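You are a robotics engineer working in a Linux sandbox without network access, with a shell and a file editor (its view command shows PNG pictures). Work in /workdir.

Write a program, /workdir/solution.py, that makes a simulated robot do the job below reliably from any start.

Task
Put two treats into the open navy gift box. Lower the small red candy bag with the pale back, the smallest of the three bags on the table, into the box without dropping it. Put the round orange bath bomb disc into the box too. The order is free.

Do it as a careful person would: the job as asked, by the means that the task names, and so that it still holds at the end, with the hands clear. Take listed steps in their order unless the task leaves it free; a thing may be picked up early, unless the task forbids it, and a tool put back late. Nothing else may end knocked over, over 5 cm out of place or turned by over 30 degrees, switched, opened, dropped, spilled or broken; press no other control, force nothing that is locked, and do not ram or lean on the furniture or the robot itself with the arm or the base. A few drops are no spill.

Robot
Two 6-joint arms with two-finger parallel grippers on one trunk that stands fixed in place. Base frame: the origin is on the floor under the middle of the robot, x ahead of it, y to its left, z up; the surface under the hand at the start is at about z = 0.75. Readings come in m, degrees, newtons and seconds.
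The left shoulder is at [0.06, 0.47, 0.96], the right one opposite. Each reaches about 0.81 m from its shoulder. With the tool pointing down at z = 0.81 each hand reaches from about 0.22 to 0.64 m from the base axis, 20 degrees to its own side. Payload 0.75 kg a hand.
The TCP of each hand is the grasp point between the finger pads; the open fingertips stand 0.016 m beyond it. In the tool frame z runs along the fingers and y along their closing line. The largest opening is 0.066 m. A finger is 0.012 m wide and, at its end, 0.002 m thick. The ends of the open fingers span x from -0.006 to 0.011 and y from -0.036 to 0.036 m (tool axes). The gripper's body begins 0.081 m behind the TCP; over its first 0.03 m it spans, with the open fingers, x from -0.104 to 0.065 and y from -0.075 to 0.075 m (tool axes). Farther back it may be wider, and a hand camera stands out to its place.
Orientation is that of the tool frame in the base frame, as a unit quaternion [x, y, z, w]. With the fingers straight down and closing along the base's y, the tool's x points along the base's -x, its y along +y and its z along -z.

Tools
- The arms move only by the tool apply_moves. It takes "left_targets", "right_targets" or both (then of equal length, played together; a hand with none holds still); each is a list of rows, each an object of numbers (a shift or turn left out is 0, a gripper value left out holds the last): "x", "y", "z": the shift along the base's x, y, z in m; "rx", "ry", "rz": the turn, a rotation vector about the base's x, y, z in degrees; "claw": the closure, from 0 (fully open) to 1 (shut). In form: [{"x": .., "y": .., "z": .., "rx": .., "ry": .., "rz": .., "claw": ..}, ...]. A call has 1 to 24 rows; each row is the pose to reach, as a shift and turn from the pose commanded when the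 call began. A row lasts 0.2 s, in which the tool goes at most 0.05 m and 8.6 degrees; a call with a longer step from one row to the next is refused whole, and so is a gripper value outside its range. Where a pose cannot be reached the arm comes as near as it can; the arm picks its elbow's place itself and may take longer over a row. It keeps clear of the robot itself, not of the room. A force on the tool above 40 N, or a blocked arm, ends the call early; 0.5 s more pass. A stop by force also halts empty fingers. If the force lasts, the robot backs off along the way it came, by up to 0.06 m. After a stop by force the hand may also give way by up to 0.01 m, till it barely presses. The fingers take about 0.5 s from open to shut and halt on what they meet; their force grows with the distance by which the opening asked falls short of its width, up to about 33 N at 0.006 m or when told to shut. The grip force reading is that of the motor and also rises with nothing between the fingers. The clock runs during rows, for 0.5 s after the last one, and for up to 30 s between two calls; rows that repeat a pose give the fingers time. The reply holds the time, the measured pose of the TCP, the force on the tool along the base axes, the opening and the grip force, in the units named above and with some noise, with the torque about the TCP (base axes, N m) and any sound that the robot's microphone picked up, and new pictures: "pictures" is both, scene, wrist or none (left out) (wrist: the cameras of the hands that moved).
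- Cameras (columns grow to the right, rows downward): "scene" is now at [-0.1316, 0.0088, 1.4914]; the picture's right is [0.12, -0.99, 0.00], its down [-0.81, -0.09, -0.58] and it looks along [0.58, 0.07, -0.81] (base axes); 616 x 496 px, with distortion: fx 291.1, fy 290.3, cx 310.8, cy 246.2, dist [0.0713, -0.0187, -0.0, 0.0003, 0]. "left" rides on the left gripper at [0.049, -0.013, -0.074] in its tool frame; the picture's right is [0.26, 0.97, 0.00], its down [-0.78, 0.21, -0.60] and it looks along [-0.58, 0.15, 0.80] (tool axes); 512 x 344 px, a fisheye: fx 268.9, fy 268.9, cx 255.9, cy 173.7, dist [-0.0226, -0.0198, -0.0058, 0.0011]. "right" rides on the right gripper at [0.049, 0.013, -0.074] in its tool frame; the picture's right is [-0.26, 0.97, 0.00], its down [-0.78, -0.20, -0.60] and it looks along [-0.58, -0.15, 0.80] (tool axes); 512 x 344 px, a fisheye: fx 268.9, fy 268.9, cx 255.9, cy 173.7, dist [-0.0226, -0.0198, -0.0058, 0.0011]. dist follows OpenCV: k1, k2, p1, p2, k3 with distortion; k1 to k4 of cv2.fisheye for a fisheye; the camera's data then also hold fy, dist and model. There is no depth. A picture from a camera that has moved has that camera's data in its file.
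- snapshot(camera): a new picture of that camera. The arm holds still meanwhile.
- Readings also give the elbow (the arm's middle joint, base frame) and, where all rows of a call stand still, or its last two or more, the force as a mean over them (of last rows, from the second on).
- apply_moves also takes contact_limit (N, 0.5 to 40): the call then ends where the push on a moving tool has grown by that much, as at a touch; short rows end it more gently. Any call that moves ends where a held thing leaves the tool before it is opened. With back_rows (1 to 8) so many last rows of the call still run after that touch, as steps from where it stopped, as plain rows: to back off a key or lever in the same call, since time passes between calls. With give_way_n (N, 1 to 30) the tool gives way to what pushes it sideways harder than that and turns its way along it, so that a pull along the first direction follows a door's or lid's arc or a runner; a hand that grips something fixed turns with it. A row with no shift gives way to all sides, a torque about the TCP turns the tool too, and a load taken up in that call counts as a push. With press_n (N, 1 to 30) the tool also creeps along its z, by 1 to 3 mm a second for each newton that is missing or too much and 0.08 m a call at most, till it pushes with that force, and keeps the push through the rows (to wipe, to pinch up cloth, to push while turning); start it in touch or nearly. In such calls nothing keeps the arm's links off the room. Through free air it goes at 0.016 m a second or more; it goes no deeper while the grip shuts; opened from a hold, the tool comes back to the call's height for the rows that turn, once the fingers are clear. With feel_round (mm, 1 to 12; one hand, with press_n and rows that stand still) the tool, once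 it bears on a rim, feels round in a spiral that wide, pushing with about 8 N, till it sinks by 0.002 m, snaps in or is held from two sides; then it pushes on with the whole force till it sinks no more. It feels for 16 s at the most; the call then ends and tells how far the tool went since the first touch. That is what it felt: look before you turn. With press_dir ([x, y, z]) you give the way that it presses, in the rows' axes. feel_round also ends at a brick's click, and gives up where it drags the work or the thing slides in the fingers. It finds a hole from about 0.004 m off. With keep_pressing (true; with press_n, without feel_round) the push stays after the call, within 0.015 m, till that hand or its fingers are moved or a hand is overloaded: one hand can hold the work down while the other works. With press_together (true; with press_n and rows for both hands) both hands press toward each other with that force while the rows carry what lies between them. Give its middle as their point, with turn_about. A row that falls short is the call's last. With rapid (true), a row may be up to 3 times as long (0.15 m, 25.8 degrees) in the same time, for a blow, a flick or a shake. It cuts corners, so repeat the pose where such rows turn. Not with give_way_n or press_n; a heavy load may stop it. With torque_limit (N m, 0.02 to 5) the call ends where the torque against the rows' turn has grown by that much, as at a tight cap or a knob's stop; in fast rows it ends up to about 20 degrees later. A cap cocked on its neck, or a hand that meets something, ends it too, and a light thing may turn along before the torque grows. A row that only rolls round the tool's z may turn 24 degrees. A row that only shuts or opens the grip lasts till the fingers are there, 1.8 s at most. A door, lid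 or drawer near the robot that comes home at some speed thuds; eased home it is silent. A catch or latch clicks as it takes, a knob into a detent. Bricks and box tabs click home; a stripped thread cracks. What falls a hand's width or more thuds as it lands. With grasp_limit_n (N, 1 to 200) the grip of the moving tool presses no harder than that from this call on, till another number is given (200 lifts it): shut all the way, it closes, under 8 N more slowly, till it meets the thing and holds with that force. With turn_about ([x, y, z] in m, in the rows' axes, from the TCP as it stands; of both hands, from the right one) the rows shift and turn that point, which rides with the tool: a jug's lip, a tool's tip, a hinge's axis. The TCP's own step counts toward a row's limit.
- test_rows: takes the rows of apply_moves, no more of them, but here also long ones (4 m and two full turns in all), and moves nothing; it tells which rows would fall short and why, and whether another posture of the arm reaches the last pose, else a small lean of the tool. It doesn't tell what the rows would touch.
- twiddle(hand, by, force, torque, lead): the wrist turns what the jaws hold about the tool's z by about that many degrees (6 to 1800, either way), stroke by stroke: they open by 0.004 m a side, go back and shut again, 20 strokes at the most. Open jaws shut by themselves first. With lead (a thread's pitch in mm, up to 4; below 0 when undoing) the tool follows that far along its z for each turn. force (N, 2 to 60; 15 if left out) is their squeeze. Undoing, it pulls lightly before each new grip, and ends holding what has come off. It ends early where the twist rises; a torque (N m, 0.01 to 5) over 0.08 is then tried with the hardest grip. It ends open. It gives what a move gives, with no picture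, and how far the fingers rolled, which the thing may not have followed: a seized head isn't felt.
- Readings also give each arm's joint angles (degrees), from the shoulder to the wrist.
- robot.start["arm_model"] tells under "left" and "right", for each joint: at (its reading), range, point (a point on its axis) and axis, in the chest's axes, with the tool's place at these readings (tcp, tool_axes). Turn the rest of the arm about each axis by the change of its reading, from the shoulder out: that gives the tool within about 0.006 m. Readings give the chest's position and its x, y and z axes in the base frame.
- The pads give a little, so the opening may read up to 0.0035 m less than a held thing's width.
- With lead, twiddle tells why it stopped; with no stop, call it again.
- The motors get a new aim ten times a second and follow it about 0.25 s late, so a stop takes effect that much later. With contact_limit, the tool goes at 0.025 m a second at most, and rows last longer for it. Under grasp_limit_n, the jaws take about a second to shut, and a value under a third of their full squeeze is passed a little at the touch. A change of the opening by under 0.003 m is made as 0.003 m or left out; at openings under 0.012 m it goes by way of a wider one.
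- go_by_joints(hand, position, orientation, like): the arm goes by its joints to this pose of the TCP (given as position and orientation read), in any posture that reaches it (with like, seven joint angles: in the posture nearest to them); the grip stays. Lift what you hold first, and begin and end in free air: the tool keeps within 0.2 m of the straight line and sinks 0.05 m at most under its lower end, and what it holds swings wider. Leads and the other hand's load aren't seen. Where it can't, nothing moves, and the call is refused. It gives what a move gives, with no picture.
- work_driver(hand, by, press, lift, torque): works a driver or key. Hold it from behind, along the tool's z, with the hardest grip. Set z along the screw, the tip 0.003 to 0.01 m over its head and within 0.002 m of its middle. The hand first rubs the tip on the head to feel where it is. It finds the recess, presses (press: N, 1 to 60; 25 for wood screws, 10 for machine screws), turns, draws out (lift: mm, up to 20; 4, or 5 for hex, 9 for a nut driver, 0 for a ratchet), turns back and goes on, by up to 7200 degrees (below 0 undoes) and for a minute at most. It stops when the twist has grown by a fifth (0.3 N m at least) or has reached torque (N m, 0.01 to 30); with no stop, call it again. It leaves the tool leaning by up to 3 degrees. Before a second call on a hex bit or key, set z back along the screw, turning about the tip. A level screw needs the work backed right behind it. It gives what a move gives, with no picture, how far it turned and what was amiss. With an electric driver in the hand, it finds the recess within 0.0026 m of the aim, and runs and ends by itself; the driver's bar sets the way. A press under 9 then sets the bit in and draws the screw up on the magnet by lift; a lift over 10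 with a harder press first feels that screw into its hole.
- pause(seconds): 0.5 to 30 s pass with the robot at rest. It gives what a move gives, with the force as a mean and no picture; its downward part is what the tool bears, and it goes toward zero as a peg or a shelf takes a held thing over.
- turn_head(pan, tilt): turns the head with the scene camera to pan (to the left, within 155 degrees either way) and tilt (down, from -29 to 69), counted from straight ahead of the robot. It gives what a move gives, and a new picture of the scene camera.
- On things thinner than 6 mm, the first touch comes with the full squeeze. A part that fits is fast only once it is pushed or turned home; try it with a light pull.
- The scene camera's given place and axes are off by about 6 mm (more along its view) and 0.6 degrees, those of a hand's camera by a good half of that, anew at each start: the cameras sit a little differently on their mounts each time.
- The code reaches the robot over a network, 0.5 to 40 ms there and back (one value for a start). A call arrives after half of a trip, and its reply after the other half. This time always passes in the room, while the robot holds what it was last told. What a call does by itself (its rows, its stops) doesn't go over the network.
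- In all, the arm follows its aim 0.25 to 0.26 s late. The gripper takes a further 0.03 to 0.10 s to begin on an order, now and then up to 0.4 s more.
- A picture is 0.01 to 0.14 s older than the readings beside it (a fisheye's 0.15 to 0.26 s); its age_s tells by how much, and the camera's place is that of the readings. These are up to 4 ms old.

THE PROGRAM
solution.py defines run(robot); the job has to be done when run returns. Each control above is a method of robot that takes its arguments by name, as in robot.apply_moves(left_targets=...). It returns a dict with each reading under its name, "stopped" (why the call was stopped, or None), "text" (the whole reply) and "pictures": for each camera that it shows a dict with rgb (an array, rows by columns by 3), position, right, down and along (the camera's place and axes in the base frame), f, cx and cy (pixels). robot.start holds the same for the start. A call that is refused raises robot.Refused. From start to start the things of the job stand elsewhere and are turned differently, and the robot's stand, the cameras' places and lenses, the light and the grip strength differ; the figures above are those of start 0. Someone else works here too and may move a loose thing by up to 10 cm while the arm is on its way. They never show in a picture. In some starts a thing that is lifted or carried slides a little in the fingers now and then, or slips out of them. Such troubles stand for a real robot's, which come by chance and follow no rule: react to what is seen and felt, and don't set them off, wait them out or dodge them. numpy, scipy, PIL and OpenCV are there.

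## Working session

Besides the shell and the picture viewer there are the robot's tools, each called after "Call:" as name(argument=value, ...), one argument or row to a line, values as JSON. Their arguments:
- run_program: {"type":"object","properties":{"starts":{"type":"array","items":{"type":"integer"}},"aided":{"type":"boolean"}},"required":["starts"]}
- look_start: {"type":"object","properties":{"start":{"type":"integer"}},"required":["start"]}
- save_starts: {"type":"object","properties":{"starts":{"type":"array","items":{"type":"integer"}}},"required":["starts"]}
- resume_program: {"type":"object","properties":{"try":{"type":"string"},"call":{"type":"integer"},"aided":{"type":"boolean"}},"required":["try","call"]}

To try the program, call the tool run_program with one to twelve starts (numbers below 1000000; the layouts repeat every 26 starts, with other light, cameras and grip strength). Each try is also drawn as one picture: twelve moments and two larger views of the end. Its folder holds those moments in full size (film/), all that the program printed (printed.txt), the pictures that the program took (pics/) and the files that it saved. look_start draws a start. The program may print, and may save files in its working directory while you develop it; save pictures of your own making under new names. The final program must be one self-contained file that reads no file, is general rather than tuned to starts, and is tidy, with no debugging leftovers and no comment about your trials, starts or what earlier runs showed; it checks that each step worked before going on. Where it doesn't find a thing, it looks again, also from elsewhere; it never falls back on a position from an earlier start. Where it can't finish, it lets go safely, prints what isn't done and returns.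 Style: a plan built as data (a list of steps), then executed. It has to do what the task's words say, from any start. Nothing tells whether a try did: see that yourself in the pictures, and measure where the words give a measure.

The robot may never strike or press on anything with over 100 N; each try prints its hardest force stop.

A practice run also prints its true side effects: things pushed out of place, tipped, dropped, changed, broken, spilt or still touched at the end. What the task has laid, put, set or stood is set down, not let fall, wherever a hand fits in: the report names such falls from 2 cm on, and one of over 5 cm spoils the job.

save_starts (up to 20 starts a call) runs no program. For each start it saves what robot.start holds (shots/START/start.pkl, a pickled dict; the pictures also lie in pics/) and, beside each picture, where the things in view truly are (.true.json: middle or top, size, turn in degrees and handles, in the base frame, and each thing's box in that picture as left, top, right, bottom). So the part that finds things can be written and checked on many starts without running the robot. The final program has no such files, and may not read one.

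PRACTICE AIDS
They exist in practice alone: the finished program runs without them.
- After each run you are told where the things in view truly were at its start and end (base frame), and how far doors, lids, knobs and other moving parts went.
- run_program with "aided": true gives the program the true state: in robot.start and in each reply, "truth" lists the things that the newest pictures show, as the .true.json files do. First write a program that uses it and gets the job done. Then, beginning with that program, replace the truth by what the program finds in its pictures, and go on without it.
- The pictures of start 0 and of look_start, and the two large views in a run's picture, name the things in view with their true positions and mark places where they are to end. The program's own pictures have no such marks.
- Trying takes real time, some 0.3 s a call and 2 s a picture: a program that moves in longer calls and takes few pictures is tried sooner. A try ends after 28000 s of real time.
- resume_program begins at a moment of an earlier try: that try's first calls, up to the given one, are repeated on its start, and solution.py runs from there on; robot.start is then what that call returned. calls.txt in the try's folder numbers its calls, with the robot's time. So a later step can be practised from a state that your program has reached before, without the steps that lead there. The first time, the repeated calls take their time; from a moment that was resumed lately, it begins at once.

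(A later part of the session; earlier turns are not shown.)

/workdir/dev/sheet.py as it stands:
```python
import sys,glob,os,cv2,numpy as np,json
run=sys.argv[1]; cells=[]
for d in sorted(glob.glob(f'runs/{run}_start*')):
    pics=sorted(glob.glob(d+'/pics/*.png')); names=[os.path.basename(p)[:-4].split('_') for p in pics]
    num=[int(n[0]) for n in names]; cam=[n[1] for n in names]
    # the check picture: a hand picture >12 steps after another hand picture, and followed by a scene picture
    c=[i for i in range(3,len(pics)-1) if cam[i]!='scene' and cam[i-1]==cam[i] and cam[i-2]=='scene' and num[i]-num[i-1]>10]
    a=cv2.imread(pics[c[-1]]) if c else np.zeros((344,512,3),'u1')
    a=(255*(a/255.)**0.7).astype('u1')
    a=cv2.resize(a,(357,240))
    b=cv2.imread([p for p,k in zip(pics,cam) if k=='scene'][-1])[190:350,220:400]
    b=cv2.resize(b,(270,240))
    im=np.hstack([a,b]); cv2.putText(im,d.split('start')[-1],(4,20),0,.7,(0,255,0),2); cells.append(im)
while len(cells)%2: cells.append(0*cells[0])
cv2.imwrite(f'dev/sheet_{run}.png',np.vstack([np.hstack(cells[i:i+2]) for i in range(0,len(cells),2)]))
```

View /workdir/dev/sheet_023.png

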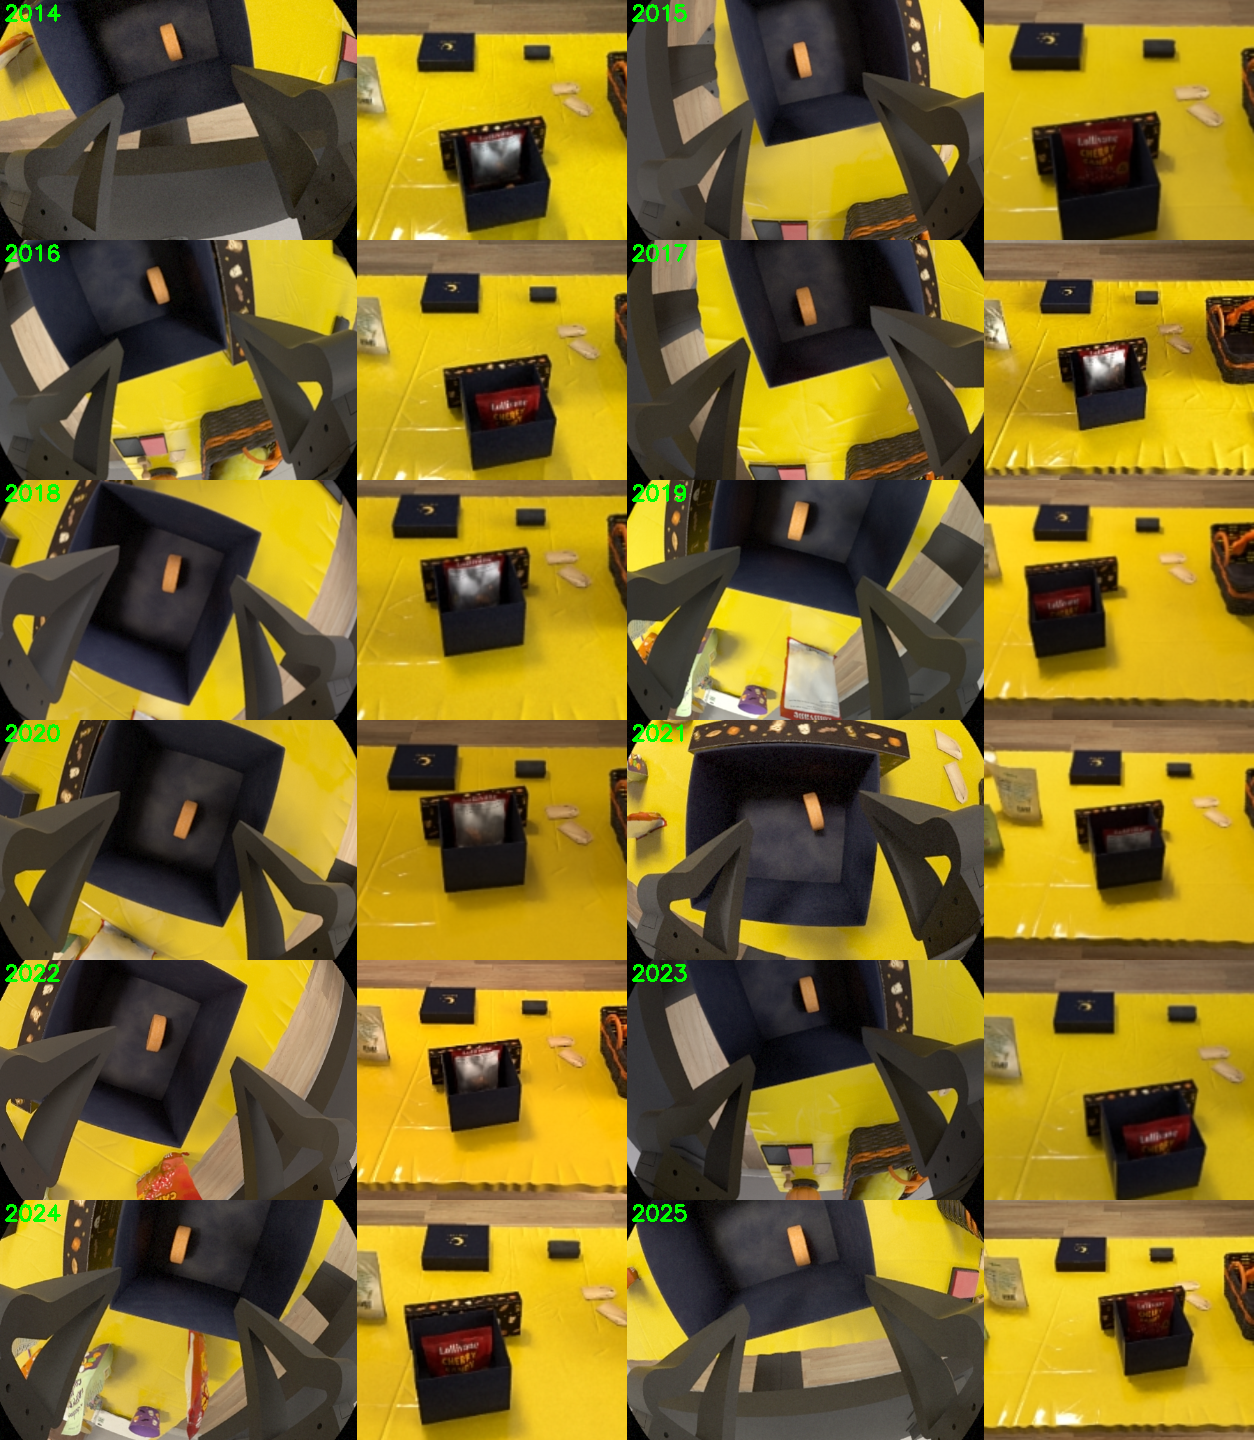

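View /workdir/runs/023_start2022/film.png

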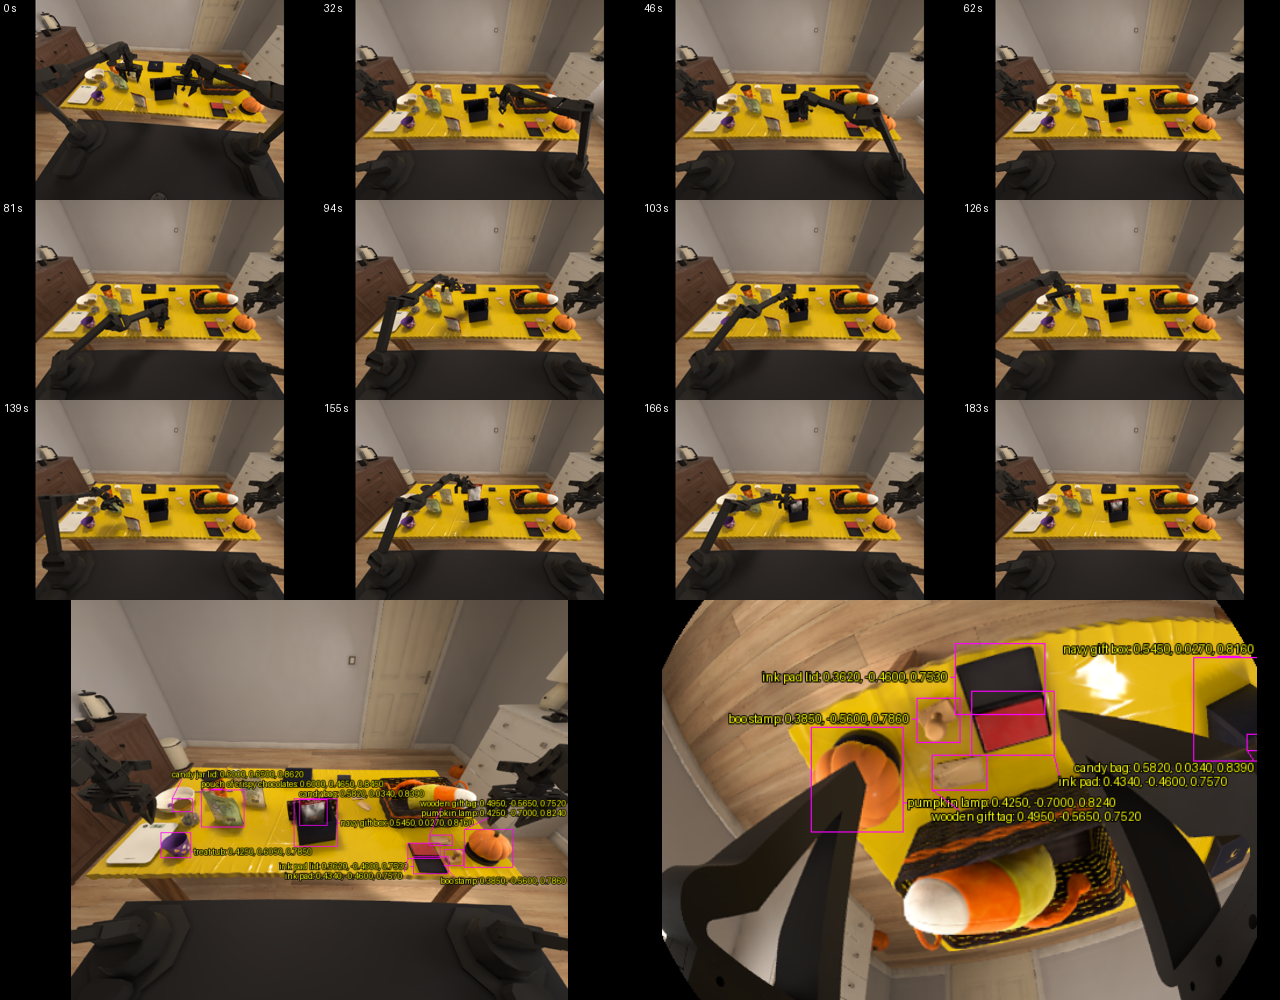

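Call:
run_program(
  starts=[2026,2027,5210,5216,5218,5219,5220,5223,5200,5205,5209,5217],
  aided=false,
)

```text
start 2026: the program ran to its end; ended at 132 s after 86 calls; force stops 0; side effects: none; picture: runs/024_start2026/film.png
truly, at the start (base frame, m): candy bag middle [0.45, 0.336, 0.835], turned -105.0 degrees; navy gift box middle [0.462, 0.034, 0.816], turned 102.0 degrees; bath bomb disc middle [0.338, -0.107, 0.773], turned 41.0 degrees; bath bomb box flap middle [0.545, 0.172, 0.803], turned to 0.0 degrees (shut 0.0, open 150.0); black bath bomb box middle [0.57, 0.048, 0.804], turned 101.0 degrees; pouch of crispy chocolates middle [0.55, 0.515, 0.845], turned 78.0 degrees
truly, at the end (base frame, m): candy bag middle [0.436, 0.028, 0.839], turned -77.0 degrees; navy gift box middle [0.462, 0.034, 0.816], turned 102.0 degrees; boo stamp middle [0.335, -0.51, 0.786], turned 100.0 degrees; pumpkin lamp middle [0.375, -0.65, 0.824], turned 90.0 degrees; ink pad lid middle [0.312, -0.41, 0.753], turned to 180.0 degrees (shut 0.0, open 180.0); treat tub middle [0.375, 0.655, 0.785], turned 90.0 degrees; ink pad middle [0.384, -0.41, 0.757], turned 90.0 degrees; pouch of crispy chocolates middle [0.55, 0.515, 0.845], turned 78.0 degrees; wooden gift tag middle [0.445, -0.515, 0.752], turned 84.0 degrees; candy jar lid middle [0.55, 0.7, 0.862], turned 90.0 degrees; candy corn plush toy middle [0.695, -0.49, 0.843]
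truly, parts that move: bath bomb box flap turns from 0 (shut) to 150 (open) degrees: 0 at the start, 0 to 0 on the way, 0 at the end; ink pad lid turns from 0 (shut) to 180 (open) degrees: 180 at the start, 180 to 180 on the way, 180 at the end
The bath bomb disc is in the box.
The candy bag is in the box.

start 2027: the program ran to its end; ended at 186 s after 109 calls; force stops 0; side effects: none; picture: runs/024_start2027/film.png
truly, at the start (base frame, m): candy bag middle [0.398, 0.279, 0.835], turned -84.0 degrees; navy gift box middle [0.514, 0.121, 0.816], turned 102.0 degrees; bath bomb disc middle [0.478, -0.173, 0.773], turned 108.0 degrees
truly, at the end (base frame, m): candy bag middle [0.472, 0.113, 0.839], turned -74.0 degrees; navy gift box middle [0.512, 0.122, 0.816], turned 102.0 degrees; bath bomb disc middle [0.515, 0.16, 0.777], turned 105.0 degrees; boo stamp middle [0.385, -0.56, 0.786], turned 100.0 degrees; treat tub middle [0.425, 0.605, 0.785], turned 90.0 degrees; ink pad lid middle [0.362, -0.46, 0.753], turned to 180.0 degrees (shut 0.0, open 180.0); pumpkin lamp middle [0.425, -0.7, 0.824], turned 90.0 degrees; ink pad middle [0.434, -0.46, 0.757], turned 90.0 degrees; pouch of crispy chocolates middle [0.6, 0.465, 0.845], turned 78.0 degrees; candy jar lid middle [0.6, 0.65, 0.862], turned 90.0 degrees; wooden gift tag middle [0.495, -0.565, 0.752], turned 84.0 degrees
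truly, parts that move: ink pad lid turns from 0 (shut) to 180 (open) degrees: 180 at the start, 180 to 180 on the way, 180 at the end; bath bomb box flap turns from 0 (shut) to 150 (open) degrees: 0 at the start, 0 to 0 on the way, 0 at the end
The bath bomb disc is in the box.
The candy bag is in the box.

start 5210: the program ran to its end; ended at 200 s after 114 calls; force stops 1, the hardest at 40 N; side effects: bath bomb disc was let fall 2 cm into its place; picture: runs/024_start5210/film.png
truly, at the start (base frame, m): candy bag middle [0.421, 0.318, 0.835], turned 145.0 degrees; navy gift box middle [0.606, 0.034, 0.816], turned 102.0 degrees; bath bomb disc middle [0.43, -0.218, 0.773], turned -132.0 degrees
truly, at the end (base frame, m): candy bag middle [0.649, 0.043, 0.839], turned 102.0 degrees; navy gift box middle [0.606, 0.032, 0.816], turned 101.0 degrees; boo stamp middle [0.385, -0.51, 0.786], turned 100.0 degrees; pumpkin lamp middle [0.425, -0.65, 0.824], turned 90.0 degrees; ink pad lid middle [0.362, -0.41, 0.753], turned to 180.0 degrees (shut 0.0, open 180.0); treat tub middle [0.425, 0.655, 0.785], turned 90.0 degrees; ink pad middle [0.434, -0.41, 0.757], turned 90.0 degrees; wooden gift tag middle [0.495, -0.515, 0.752], turned 84.0 degrees; pouch of crispy chocolates middle [0.6, 0.515, 0.845], turned 78.0 degrees; candy jar lid middle [0.6, 0.7, 0.862], turned 90.0 degrees
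truly, parts that move: ink pad lid turns from 0 (shut) to 180 (open) degrees: 180 at the start, 180 to 180 on the way, 180 at the end; bath bomb box flap turns from 0 (shut) to 150 (open) degrees: 0 at the start, 0 to 0 on the way, 0 at the end
The bath bomb disc is in the box.
The candy bag is in the box.

start 5216: the program ran to its end; ended at 342 s after 201 calls; force stops 0; side effects: none; picture: runs/024_start5216/film.png
truly, at the start (base frame, m): candy bag middle [0.441, 0.275, 0.835], turned 169.0 degrees; navy gift box middle [0.575, 0.034, 0.816], turned 102.0 degrees; bath bomb disc middle [0.558, -0.139, 0.773], turned -38.0 degrees; bath bomb box flap middle [0.658, 0.172, 0.803], turned to 0.0 degrees (shut 0.0, open 150.0)
truly, at the end (base frame, m): candy bag middle [0.591, 0.043, 0.839], turned 99.0 degrees; navy gift box middle [0.557, 0.035, 0.816], turned 97.0 degrees; boo stamp middle [0.385, -0.51, 0.786], turned 100.0 degrees; pumpkin lamp middle [0.425, -0.65, 0.824], turned 90.0 degrees; ink pad lid middle [0.362, -0.41, 0.753], turned to 180.0 degrees (shut 0.0, open 180.0); treat tub middle [0.425, 0.655, 0.785], turned 90.0 degrees; ink pad middle [0.434, -0.41, 0.757], turned 90.0 degrees; pouch of crispy chocolates middle [0.6, 0.515, 0.845], turned 78.0 degrees; wooden gift tag middle [0.495, -0.515, 0.752], turned 84.0 degrees; candy jar lid middle [0.6, 0.7, 0.862], turned 90.0 degrees
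truly, parts that move: bath bomb box flap turns from 0 (shut) to 150 (open) degrees: 0 at the start, 0 to 0 on the way, 0 at the end; ink pad lid turns from 0 (shut) to 180 (open) degrees: 180 at the start, 180 to 180 on the way, 180 at the end
Setback: the bath bomb disc met something on its way into the box
Setback: the bath bomb disc met something on its way into the box
The bath bomb disc is in the box.
The candy bag is in the box.

start 5218: the program ran to its end; ended at 226 s after 146 calls; force stops 1, the hardest at 40 N; side effects: bath bomb disc was let fall 3 cm into its place; picture: runs/024_start5218/film.png
truly, at the start (base frame, m): candy bag middle [0.568, 0.294, 0.835], turned 172.0 degrees; navy gift box middle [0.588, 0.034, 0.816], turned 102.0 degrees; bath bomb disc middle [0.411, -0.134, 0.773], turned -78.0 degrees; pouch of crispy chocolates middle [0.55, 0.515, 0.845], turned 78.0 degrees; bath bomb box flap middle [0.671, 0.172, 0.803], turned to 0.0 degrees (shut 0.0, open 150.0); pouch of peanut butter cups middle [0.694, 0.425, 0.847], turned 68.0 degrees; ink pad lid middle [0.312, -0.41, 0.753], turned to 180.0 degrees (shut 0.0, open 180.0); ink pad middle [0.384, -0.41, 0.757], turned 90.0 degrees
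truly, at the end (base frame, m): candy bag middle [0.628, 0.035, 0.839], turned 98.0 degrees; navy gift box middle [0.584, 0.03, 0.816], turned 99.0 degrees; boo stamp middle [0.335, -0.51, 0.786], turned 100.0 degrees; pumpkin lamp middle [0.375, -0.65, 0.824], turned 90.0 degrees; ink pad lid middle [0.312, -0.41, 0.753], turned to 180.0 degrees (shut 0.0, open 180.0); treat tub middle [0.375, 0.655, 0.785], turned 90.0 degrees; ink pad middle [0.384, -0.41, 0.757], turned 90.0 degrees; pouch of crispy chocolates middle [0.55, 0.515, 0.845], turned 78.0 degrees; wooden gift tag middle [0.445, -0.515, 0.752], turned 84.0 degrees; candy jar lid middle [0.55, 0.7, 0.862], turned 90.0 degrees; candy corn plush toy middle [0.695, -0.489, 0.843]
truly, parts that move: bath bomb box flap turns from 0 (shut) to 150 (open) degrees: 0 at the start, 0 to 0 on the way, 0 at the end; ink pad lid turns from 0 (shut) to 180 (open) degrees: 180 at the start, 180 to 180 on the way, 180 at the end
Setback: the candy bag met something on its way into the box
Setback: the candy bag met something on its way into the box
The bath bomb disc is in the box.
The candy bag is in the box.

start 5219: the program ran to its end; ended at 151 s after 94 calls; force stops 0; side effects: none; picture: runs/024_start5219/film.png
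truly, at the start (base frame, m): candy bag middle [0.48, 0.294, 0.835], turned 119.0 degrees; navy gift box middle [0.544, -0.004, 0.816], turned 102.0 degrees; bath bomb disc middle [0.405, -0.264, 0.773], turned 7.0 degrees
truly, at the end (base frame, m): candy bag middle [0.489, -0.02, 0.839], turned 100.0 degrees; navy gift box middle [0.536, -0.008, 0.816], turned 101.0 degrees; treat tub middle [0.425, 0.555, 0.785], turned 90.0 degrees; ink pad lid middle [0.362, -0.51, 0.753], turned to 180.0 degrees (shut 0.0, open 180.0); boo stamp middle [0.385, -0.61, 0.786], turned 100.0 degrees; ink pad middle [0.434, -0.51, 0.757], turned 90.0 degrees; candy jar lid middle [0.6, 0.6, 0.862], turned 90.0 degrees; pumpkin lamp middle [0.425, -0.75, 0.824], turned 90.0 degrees; wooden gift tag middle [0.495, -0.615, 0.752], turned 84.0 degrees; pouch of crispy chocolates middle [0.6, 0.415, 0.845], turned 78.0 degrees; kitchen scale middle [0.465, 0.725, 0.759], turned 90.0 degrees
truly, parts that move: ink pad lid turns from 0 (shut) to 180 (open) degrees: 180 at the start, 180 to 180 on the way, 180 at the end; bath bomb box flap turns from 0 (shut) to 150 (open) degrees: 0 at the start, 0 to 0 on the way, 0 at the end
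The bath bomb disc is in the box.
The candy bag is in the box.

start 5220: the program ran to its end; ended at 146 s after 86 calls; force stops 0; side effects: bath bomb disc was let fall 2 cm into its place; picture: runs/024_start5220/film.png
truly, at the start (base frame, m): candy bag middle [0.383, 0.217, 0.835], turned 74.0 degrees; navy gift box middle [0.544, 0.028, 0.816], turned 102.0 degrees; bath bomb disc middle [0.414, -0.187, 0.773], turned 67.0 degrees; bath bomb box flap middle [0.627, 0.166, 0.803], turned to 0.0 degrees (shut 0.0, open 150.0); black bath bomb box middle [0.652, 0.042, 0.804], turned 101.0 degrees
truly, at the end (base frame, m): candy bag middle [0.51, 0.02, 0.839], turned 101.0 degrees; navy gift box middle [0.544, 0.028, 0.816], turned 102.0 degrees; boo stamp middle [0.385, -0.56, 0.786], turned 100.0 degrees; ink pad lid middle [0.362, -0.46, 0.753], turned to 180.0 degrees (shut 0.0, open 180.0); treat tub middle [0.425, 0.605, 0.785], turned 90.0 degrees; ink pad middle [0.434, -0.46, 0.757], turned 90.0 degrees; pumpkin lamp middle [0.425, -0.7, 0.824], turned 90.0 degrees; wooden gift tag middle [0.495, -0.565, 0.752], turned 84.0 degrees; pouch of crispy chocolates middle [0.6, 0.465, 0.845], turned 78.0 degrees; candy jar lid middle [0.6, 0.65, 0.862], turned 90.0 degrees
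truly, parts that move: bath bomb box flap turns from 0 (shut) to 150 (open) degrees: 0 at the start, 0 to 0 on the way, 0 at the end; ink pad lid turns from 0 (shut) to 180 (open) degrees: 180 at the start, 180 to 180 on the way, 180 at the end
The bath bomb disc is in the box.
The candy bag is in the box.

start 5223: the program ran to its end; ended at 150 s after 98 calls; force stops 0; side effects: none; picture: runs/024_start5223/film.png
truly, at the start (base frame, m): candy bag middle [0.5, 0.232, 0.835], turned 62.0 degrees; navy gift box middle [0.494, -0.072, 0.816], turned 102.0 degrees; bath bomb disc middle [0.496, -0.223, 0.773], turned -17.0 degrees; black bath bomb box middle [0.602, -0.058, 0.804], turned 101.0 degrees; bath bomb box flap middle [0.577, 0.066, 0.803], turned to 0.0 degrees (shut 0.0, open 150.0)
truly, at the end (base frame, m): candy bag middle [0.461, -0.078, 0.839], turned -76.0 degrees; navy gift box middle [0.494, -0.072, 0.816], turned 102.0 degrees; boo stamp middle [0.335, -0.56, 0.786], turned 100.0 degrees; ink pad lid middle [0.312, -0.46, 0.753], turned to 180.0 degrees (shut 0.0, open 180.0); treat tub middle [0.375, 0.605, 0.785], turned 90.0 degrees; ink pad middle [0.384, -0.46, 0.757], turned 90.0 degrees; pumpkin lamp middle [0.375, -0.7, 0.824], turned 90.0 degrees; pouch of crispy chocolates middle [0.55, 0.465, 0.845], turned 78.0 degrees; candy jar lid middle [0.55, 0.65, 0.862], turned 90.0 degrees; wooden gift tag middle [0.445, -0.565, 0.752], turned 84.0 degrees; candy corn plush toy middle [0.695, -0.54, 0.843]; candy jar middle [0.55, 0.65, 0.807], turned 90.0 degrees
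truly, parts that move: bath bomb box flap turns from 0 (shut) to 150 (open) degrees: 0 at the start, 0 to 0 on the way, 0 at the end; ink pad lid turns from 0 (shut) to 180 (open) degrees: 180 at the start, 180 to 180 on the way, 180 at the end
The bath bomb disc is in the box.
The candy bag is in the box.

start 5200: the program ran to its end; ended at 130 s after 87 calls; force stops 0; side effects: none; picture: runs/024_start5200/film.png
truly, at the start (base frame, m): candy bag middle [0.384, 0.299, 0.835], turned 25.0 degrees; navy gift box middle [0.494, 0.051, 0.816], turned 102.0 degrees; bath bomb disc middle [0.368, -0.259, 0.773], turned -93.0 degrees; bath bomb box flap middle [0.577, 0.189, 0.803], turned to 0.0 degrees (shut 0.0, open 150.0); black bath bomb box middle [0.602, 0.065, 0.804], turned 101.0 degrees; pouch of crispy chocolates middle [0.55, 0.465, 0.845], turned 78.0 degrees
truly, at the end (base frame, m): candy bag middle [0.526, 0.055, 0.839], turned 103.0 degrees; navy gift box middle [0.494, 0.053, 0.816], turned 102.0 degrees; boo stamp middle [0.335, -0.56, 0.786], turned 100.0 degrees; ink pad lid middle [0.312, -0.46, 0.753], turned to 180.0 degrees (shut 0.0, open 180.0); treat tub middle [0.375, 0.605, 0.785], turned 90.0 degrees; ink pad middle [0.384, -0.46, 0.757], turned 90.0 degrees; pumpkin lamp middle [0.375, -0.7, 0.824], turned 90.0 degrees; pouch of crispy chocolates middle [0.55, 0.465, 0.845], turned 78.0 degrees; candy jar lid middle [0.55, 0.65, 0.862], turned 90.0 degrees; wooden gift tag middle [0.445, -0.565, 0.752], turned 84.0 degrees; candy corn plush toy middle [0.695, -0.539, 0.843]; candy jar middle [0.55, 0.65, 0.807], turned 90.0 degrees
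truly, parts that move: bath bomb box flap turns from 0 (shut) to 150 (open) degrees: 0 at the start, 0 to 0 on the way, 0 at the end; ink pad lid turns from 0 (shut) to 180 (open) degrees: 180 at the start, 180 to 180 on the way, 180 at the end
The bath bomb disc is in the box.
The candy bag is in the box.

start 5205: the program ran to its end; ended at 200 s after 110 calls; force stops 0; side effects: none; picture: runs/024_start5205/film.png
truly, at the start (base frame, m): candy bag middle [0.513, 0.367, 0.835], turned 21.0 degrees; navy gift box middle [0.494, 0.085, 0.816], turned 102.0 degrees; bath bomb disc middle [0.495, -0.178, 0.773], turned -89.0 degrees; bath bomb box flap middle [0.577, 0.223, 0.803], turned to 0.0 degrees (shut 0.0, open 150.0); black bath bomb box middle [0.602, 0.099, 0.804], turned 101.0 degrees; pouch of crispy chocolates middle [0.55, 0.515, 0.845], turned 78.0 degrees; pouch of peanut butter cups middle [0.694, 0.425, 0.847], turned 68.0 degrees
truly, at the end (base frame, m): candy bag middle [0.451, 0.078, 0.839], turned -74.0 degrees; navy gift box middle [0.484, 0.082, 0.816], turned 102.0 degrees; boo stamp middle [0.335, -0.51, 0.786], turned 100.0 degrees; pumpkin lamp middle [0.375, -0.65, 0.824], turned 90.0 degrees; treat tub middle [0.375, 0.655, 0.785], turned 90.0 degrees; ink pad lid middle [0.312, -0.41, 0.753], turned to 180.0 degrees (shut 0.0, open 180.0); ink pad middle [0.384, -0.41, 0.757], turned 90.0 degrees; pouch of crispy chocolates middle [0.55, 0.515, 0.845], turned 78.0 degrees; wooden gift tag middle [0.445, -0.515, 0.752], turned 84.0 degrees; candy jar lid middle [0.55, 0.7, 0.862], turned 90.0 degrees; candy corn plush toy middle [0.695, -0.489, 0.843]
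truly, parts that move: bath bomb box flap turns from 0 (shut) to 150 (open) degrees: 0 at the start, 0 to 0 on the way, 0 at the end; ink pad lid turns from 0 (shut) to 180 (open) degrees: 180 at the start, 180 to 180 on the way, 180 at the end
The bath bomb disc is in the box.
The candy bag is in the box.

start 5209: the program ran to its end; ended at 139 s after 89 calls; force stops 0; side effects: none; picture: runs/024_start5209/film.png
truly, at the start (base frame, m): candy bag middle [0.359, 0.191, 0.835], turned 111.0 degrees; navy gift box middle [0.522, -0.066, 0.816], turned 102.0 degrees; bath bomb disc middle [0.302, -0.251, 0.773], turned 143.0 degrees; bath bomb box flap middle [0.605, 0.072, 0.803], turned to 0.0 degrees (shut 0.0, open 150.0)
truly, at the end (base frame, m): candy bag middle [0.545, -0.075, 0.839], turned 101.0 degrees; navy gift box middle [0.503, -0.074, 0.816], turned 99.0 degrees; treat tub middle [0.375, 0.555, 0.785], turned 90.0 degrees; boo stamp middle [0.335, -0.61, 0.786], turned 100.0 degrees; ink pad lid middle [0.312, -0.51, 0.753], turned to 180.0 degrees (shut 0.0, open 180.0); ink pad middle [0.384, -0.51, 0.757], turned 90.0 degrees; candy jar lid middle [0.55, 0.6, 0.862], turned 90.0 degrees; pouch of crispy chocolates middle [0.55, 0.415, 0.845], turned 78.0 degrees; pumpkin lamp middle [0.375, -0.75, 0.824], turned 90.0 degrees; wooden gift tag middle [0.445, -0.615, 0.752], turned 84.0 degrees; candy jar middle [0.55, 0.6, 0.807], turned 90.0 degrees; kitchen scale middle [0.415, 0.725, 0.759], turned 90.0 degrees; candy corn plush toy middle [0.695, -0.589, 0.843]
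truly, parts that move: bath bomb box flap turns from 0 (shut) to 150 (open) degrees: 0 at the start, 0 to 0 on the way, 0 at the end; ink pad lid turns from 0 (shut) to 180 (open) degrees: 180 at the start, 180 to 180 on the way, 180 at the end
The bath bomb disc is in the box.
The candy bag is in the box.

start 5217: the program ran to its end; ended at 189 s after 111 calls; force stops 0; side effects: none; picture: runs/024_start5217/film.png
truly, at the start (base frame, m): candy bag middle [0.371, 0.404, 0.835], turned 176.0 degrees; navy gift box middle [0.514, 0.132, 0.816], turned 102.0 degrees; bath bomb disc middle [0.563, -0.043, 0.773], turned 4.0 degrees; pouch of crispy chocolates middle [0.6, 0.515, 0.845], turned 78.0 degrees; bath bomb box flap middle [0.627, 0.253, 0.803], turned to 0.0 degrees (shut 0.0, open 150.0)
truly, at the end (base frame, m): candy bag middle [0.549, 0.144, 0.839], turned 107.0 degrees; navy gift box middle [0.514, 0.132, 0.816], turned 102.0 degrees; boo stamp middle [0.385, -0.51, 0.786], turned 100.0 degrees; pumpkin lamp middle [0.425, -0.65, 0.824], turned 90.0 degrees; ink pad lid middle [0.362, -0.41, 0.753], turned to 180.0 degrees (shut 0.0, open 180.0); ink pad middle [0.434, -0.41, 0.757], turned 90.0 degrees; treat tub middle [0.425, 0.655, 0.785], turned 90.0 degrees; wooden gift tag middle [0.495, -0.515, 0.752], turned 84.0 degrees; pouch of crispy chocolates middle [0.6, 0.515, 0.845], turned 78.0 degrees
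truly, parts that move: bath bomb box flap turns from 0 (shut) to 150 (open) degrees: 0 at the start, 0 to 0 on the way, 0 at the end; ink pad lid turns from 0 (shut) to 180 (open) degrees: 180 at the start, 180 to 180 on the way, 180 at the end
The bath bomb disc is in the box.
The candy bag is in the box.
```

```bash
cd /workdir && cmp solution.py dev/solution_clean_v19.py && cmp solution.py runs/024_start5217/solution.py && echo same && python3 dev/sheet.py 024 && ls runs/024_start5216/pics/*.png | xargs -n1 basename | tr '\n' ' ' && echo && ls runs/024_start5218/pics/*.png | xargs -n1 basename | tr '\n' ' '
```

```text
same
000_left.png 000_right.png 000_scene.png 007_scene.png 008_scene.png 009_scene.png 010_scene.png 014_right.png 016_right.png 029_right.png 041_scene.png 045_left.png 047_left.png 055_left.png 058_scene.png 059_left.png 061_scene.png 062_left.png 081_left.png 083_scene.png 084_left.png 086_scene.png 087_left.png 111_left.png 122_scene.png 123_scene.png 124_scene.png 125_scene.png 127_left.png 129_left.png 132_left.png 139_left.png 141_left.png 143_left.png 151_left.png 156_scene.png 157_left.png 159_scene.png 160_left.png 179_left.png 182_scene.png 184_left.png 186_left.png 188_left.png 191_left.png 200_scene.png 202_scene.png 204_scene.png 227_scene.png 
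000_left.png 000_right.png 000_scene.png 005_scene.png 009_left.png 011_left.png 020_left.png 024_scene.png 025_left.png 027_scene.png 028_left.png 050_left.png 054_scene.png 058_left.png 060_left.png 063_left.png 074_scene.png 076_scene.png 093_scene.png 095_scene.png 120_scene.png 124_left.png 126_left.png 128_left.png 137_scene.png 139_scene.png 142_scene.png 144_scene.png 168_scene.png 
```

View /workdir/dev/sheet_024.png

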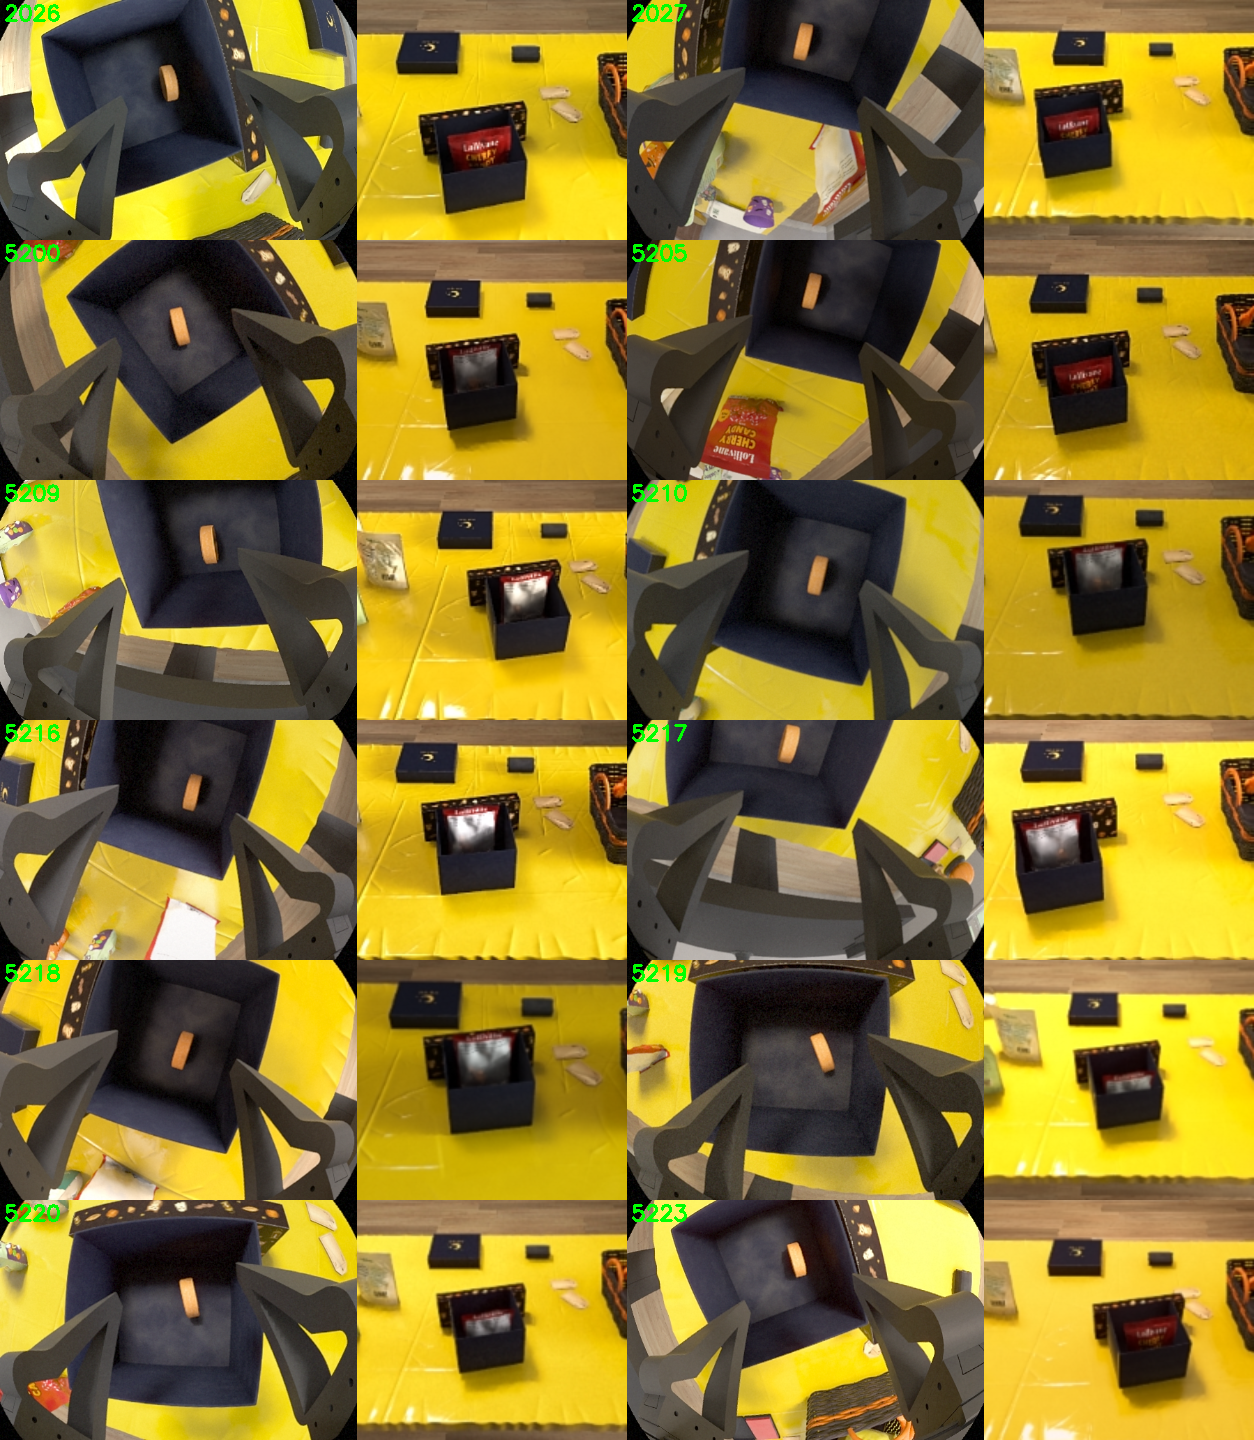

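View /workdir/runs/024_start5218/film.png

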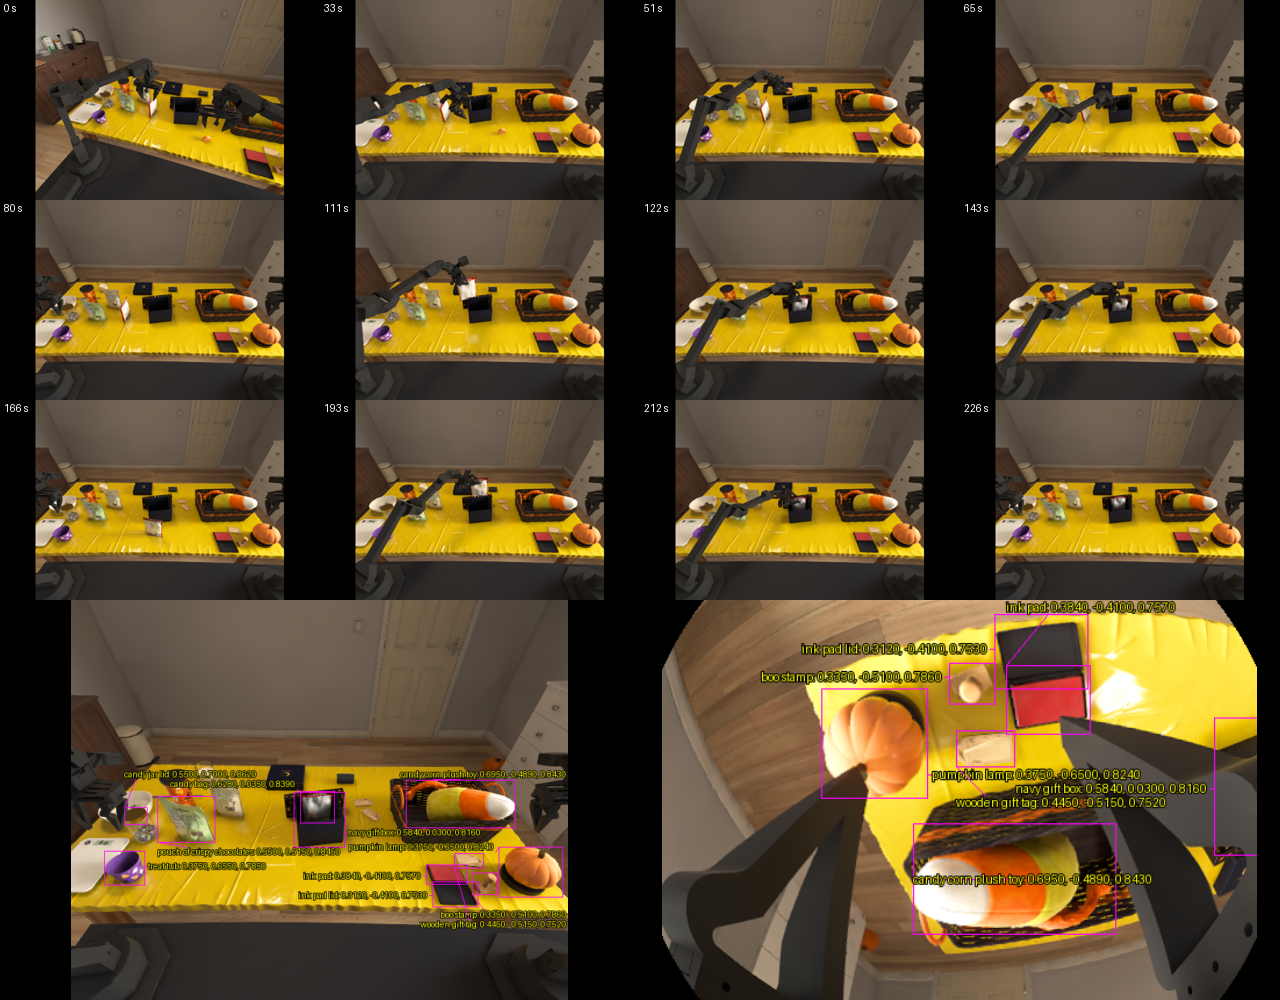

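View /workdir/runs/024_start5216/film.png

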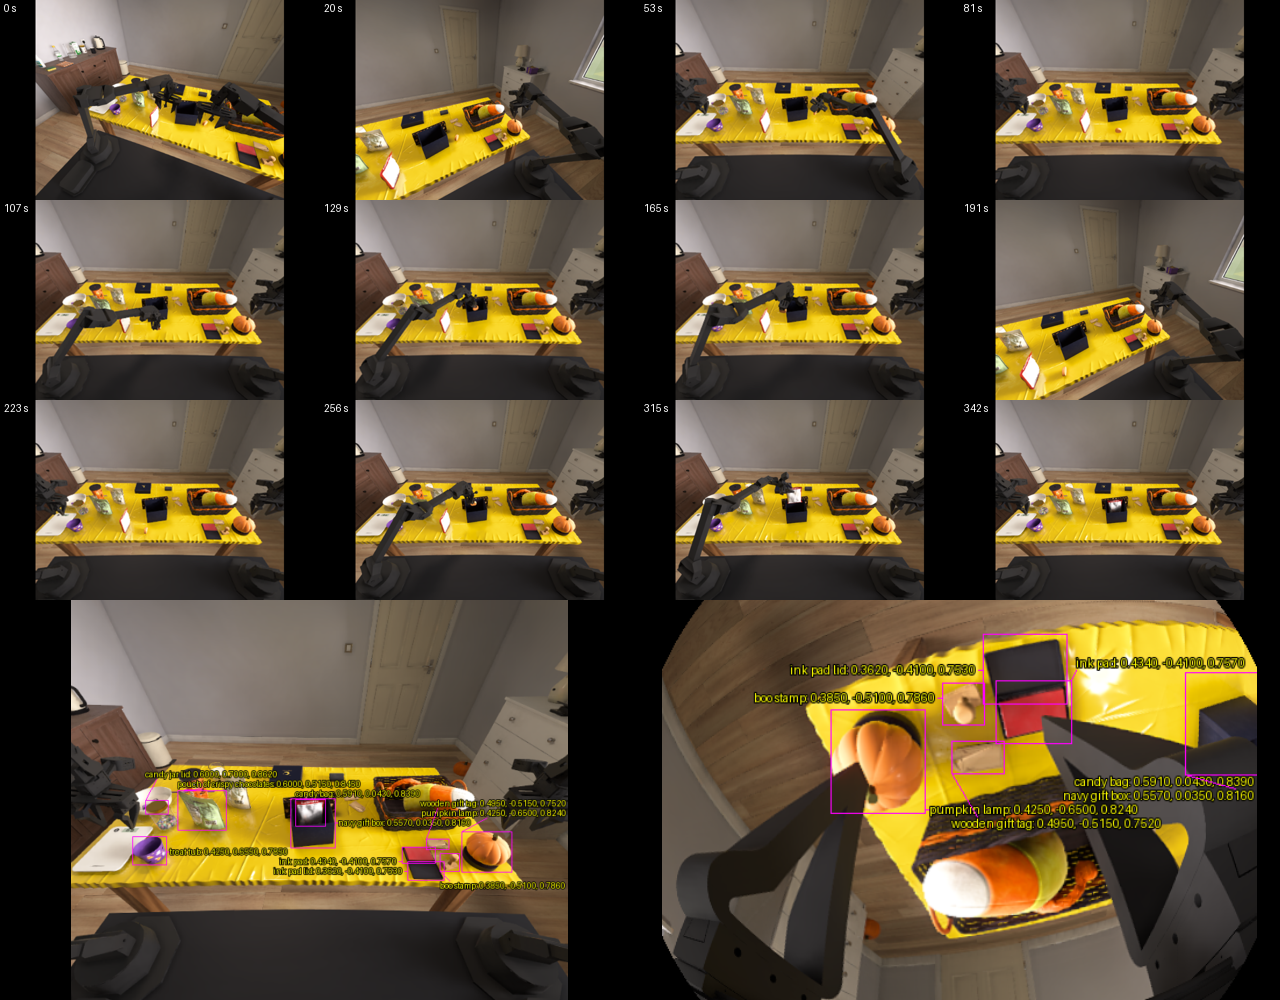

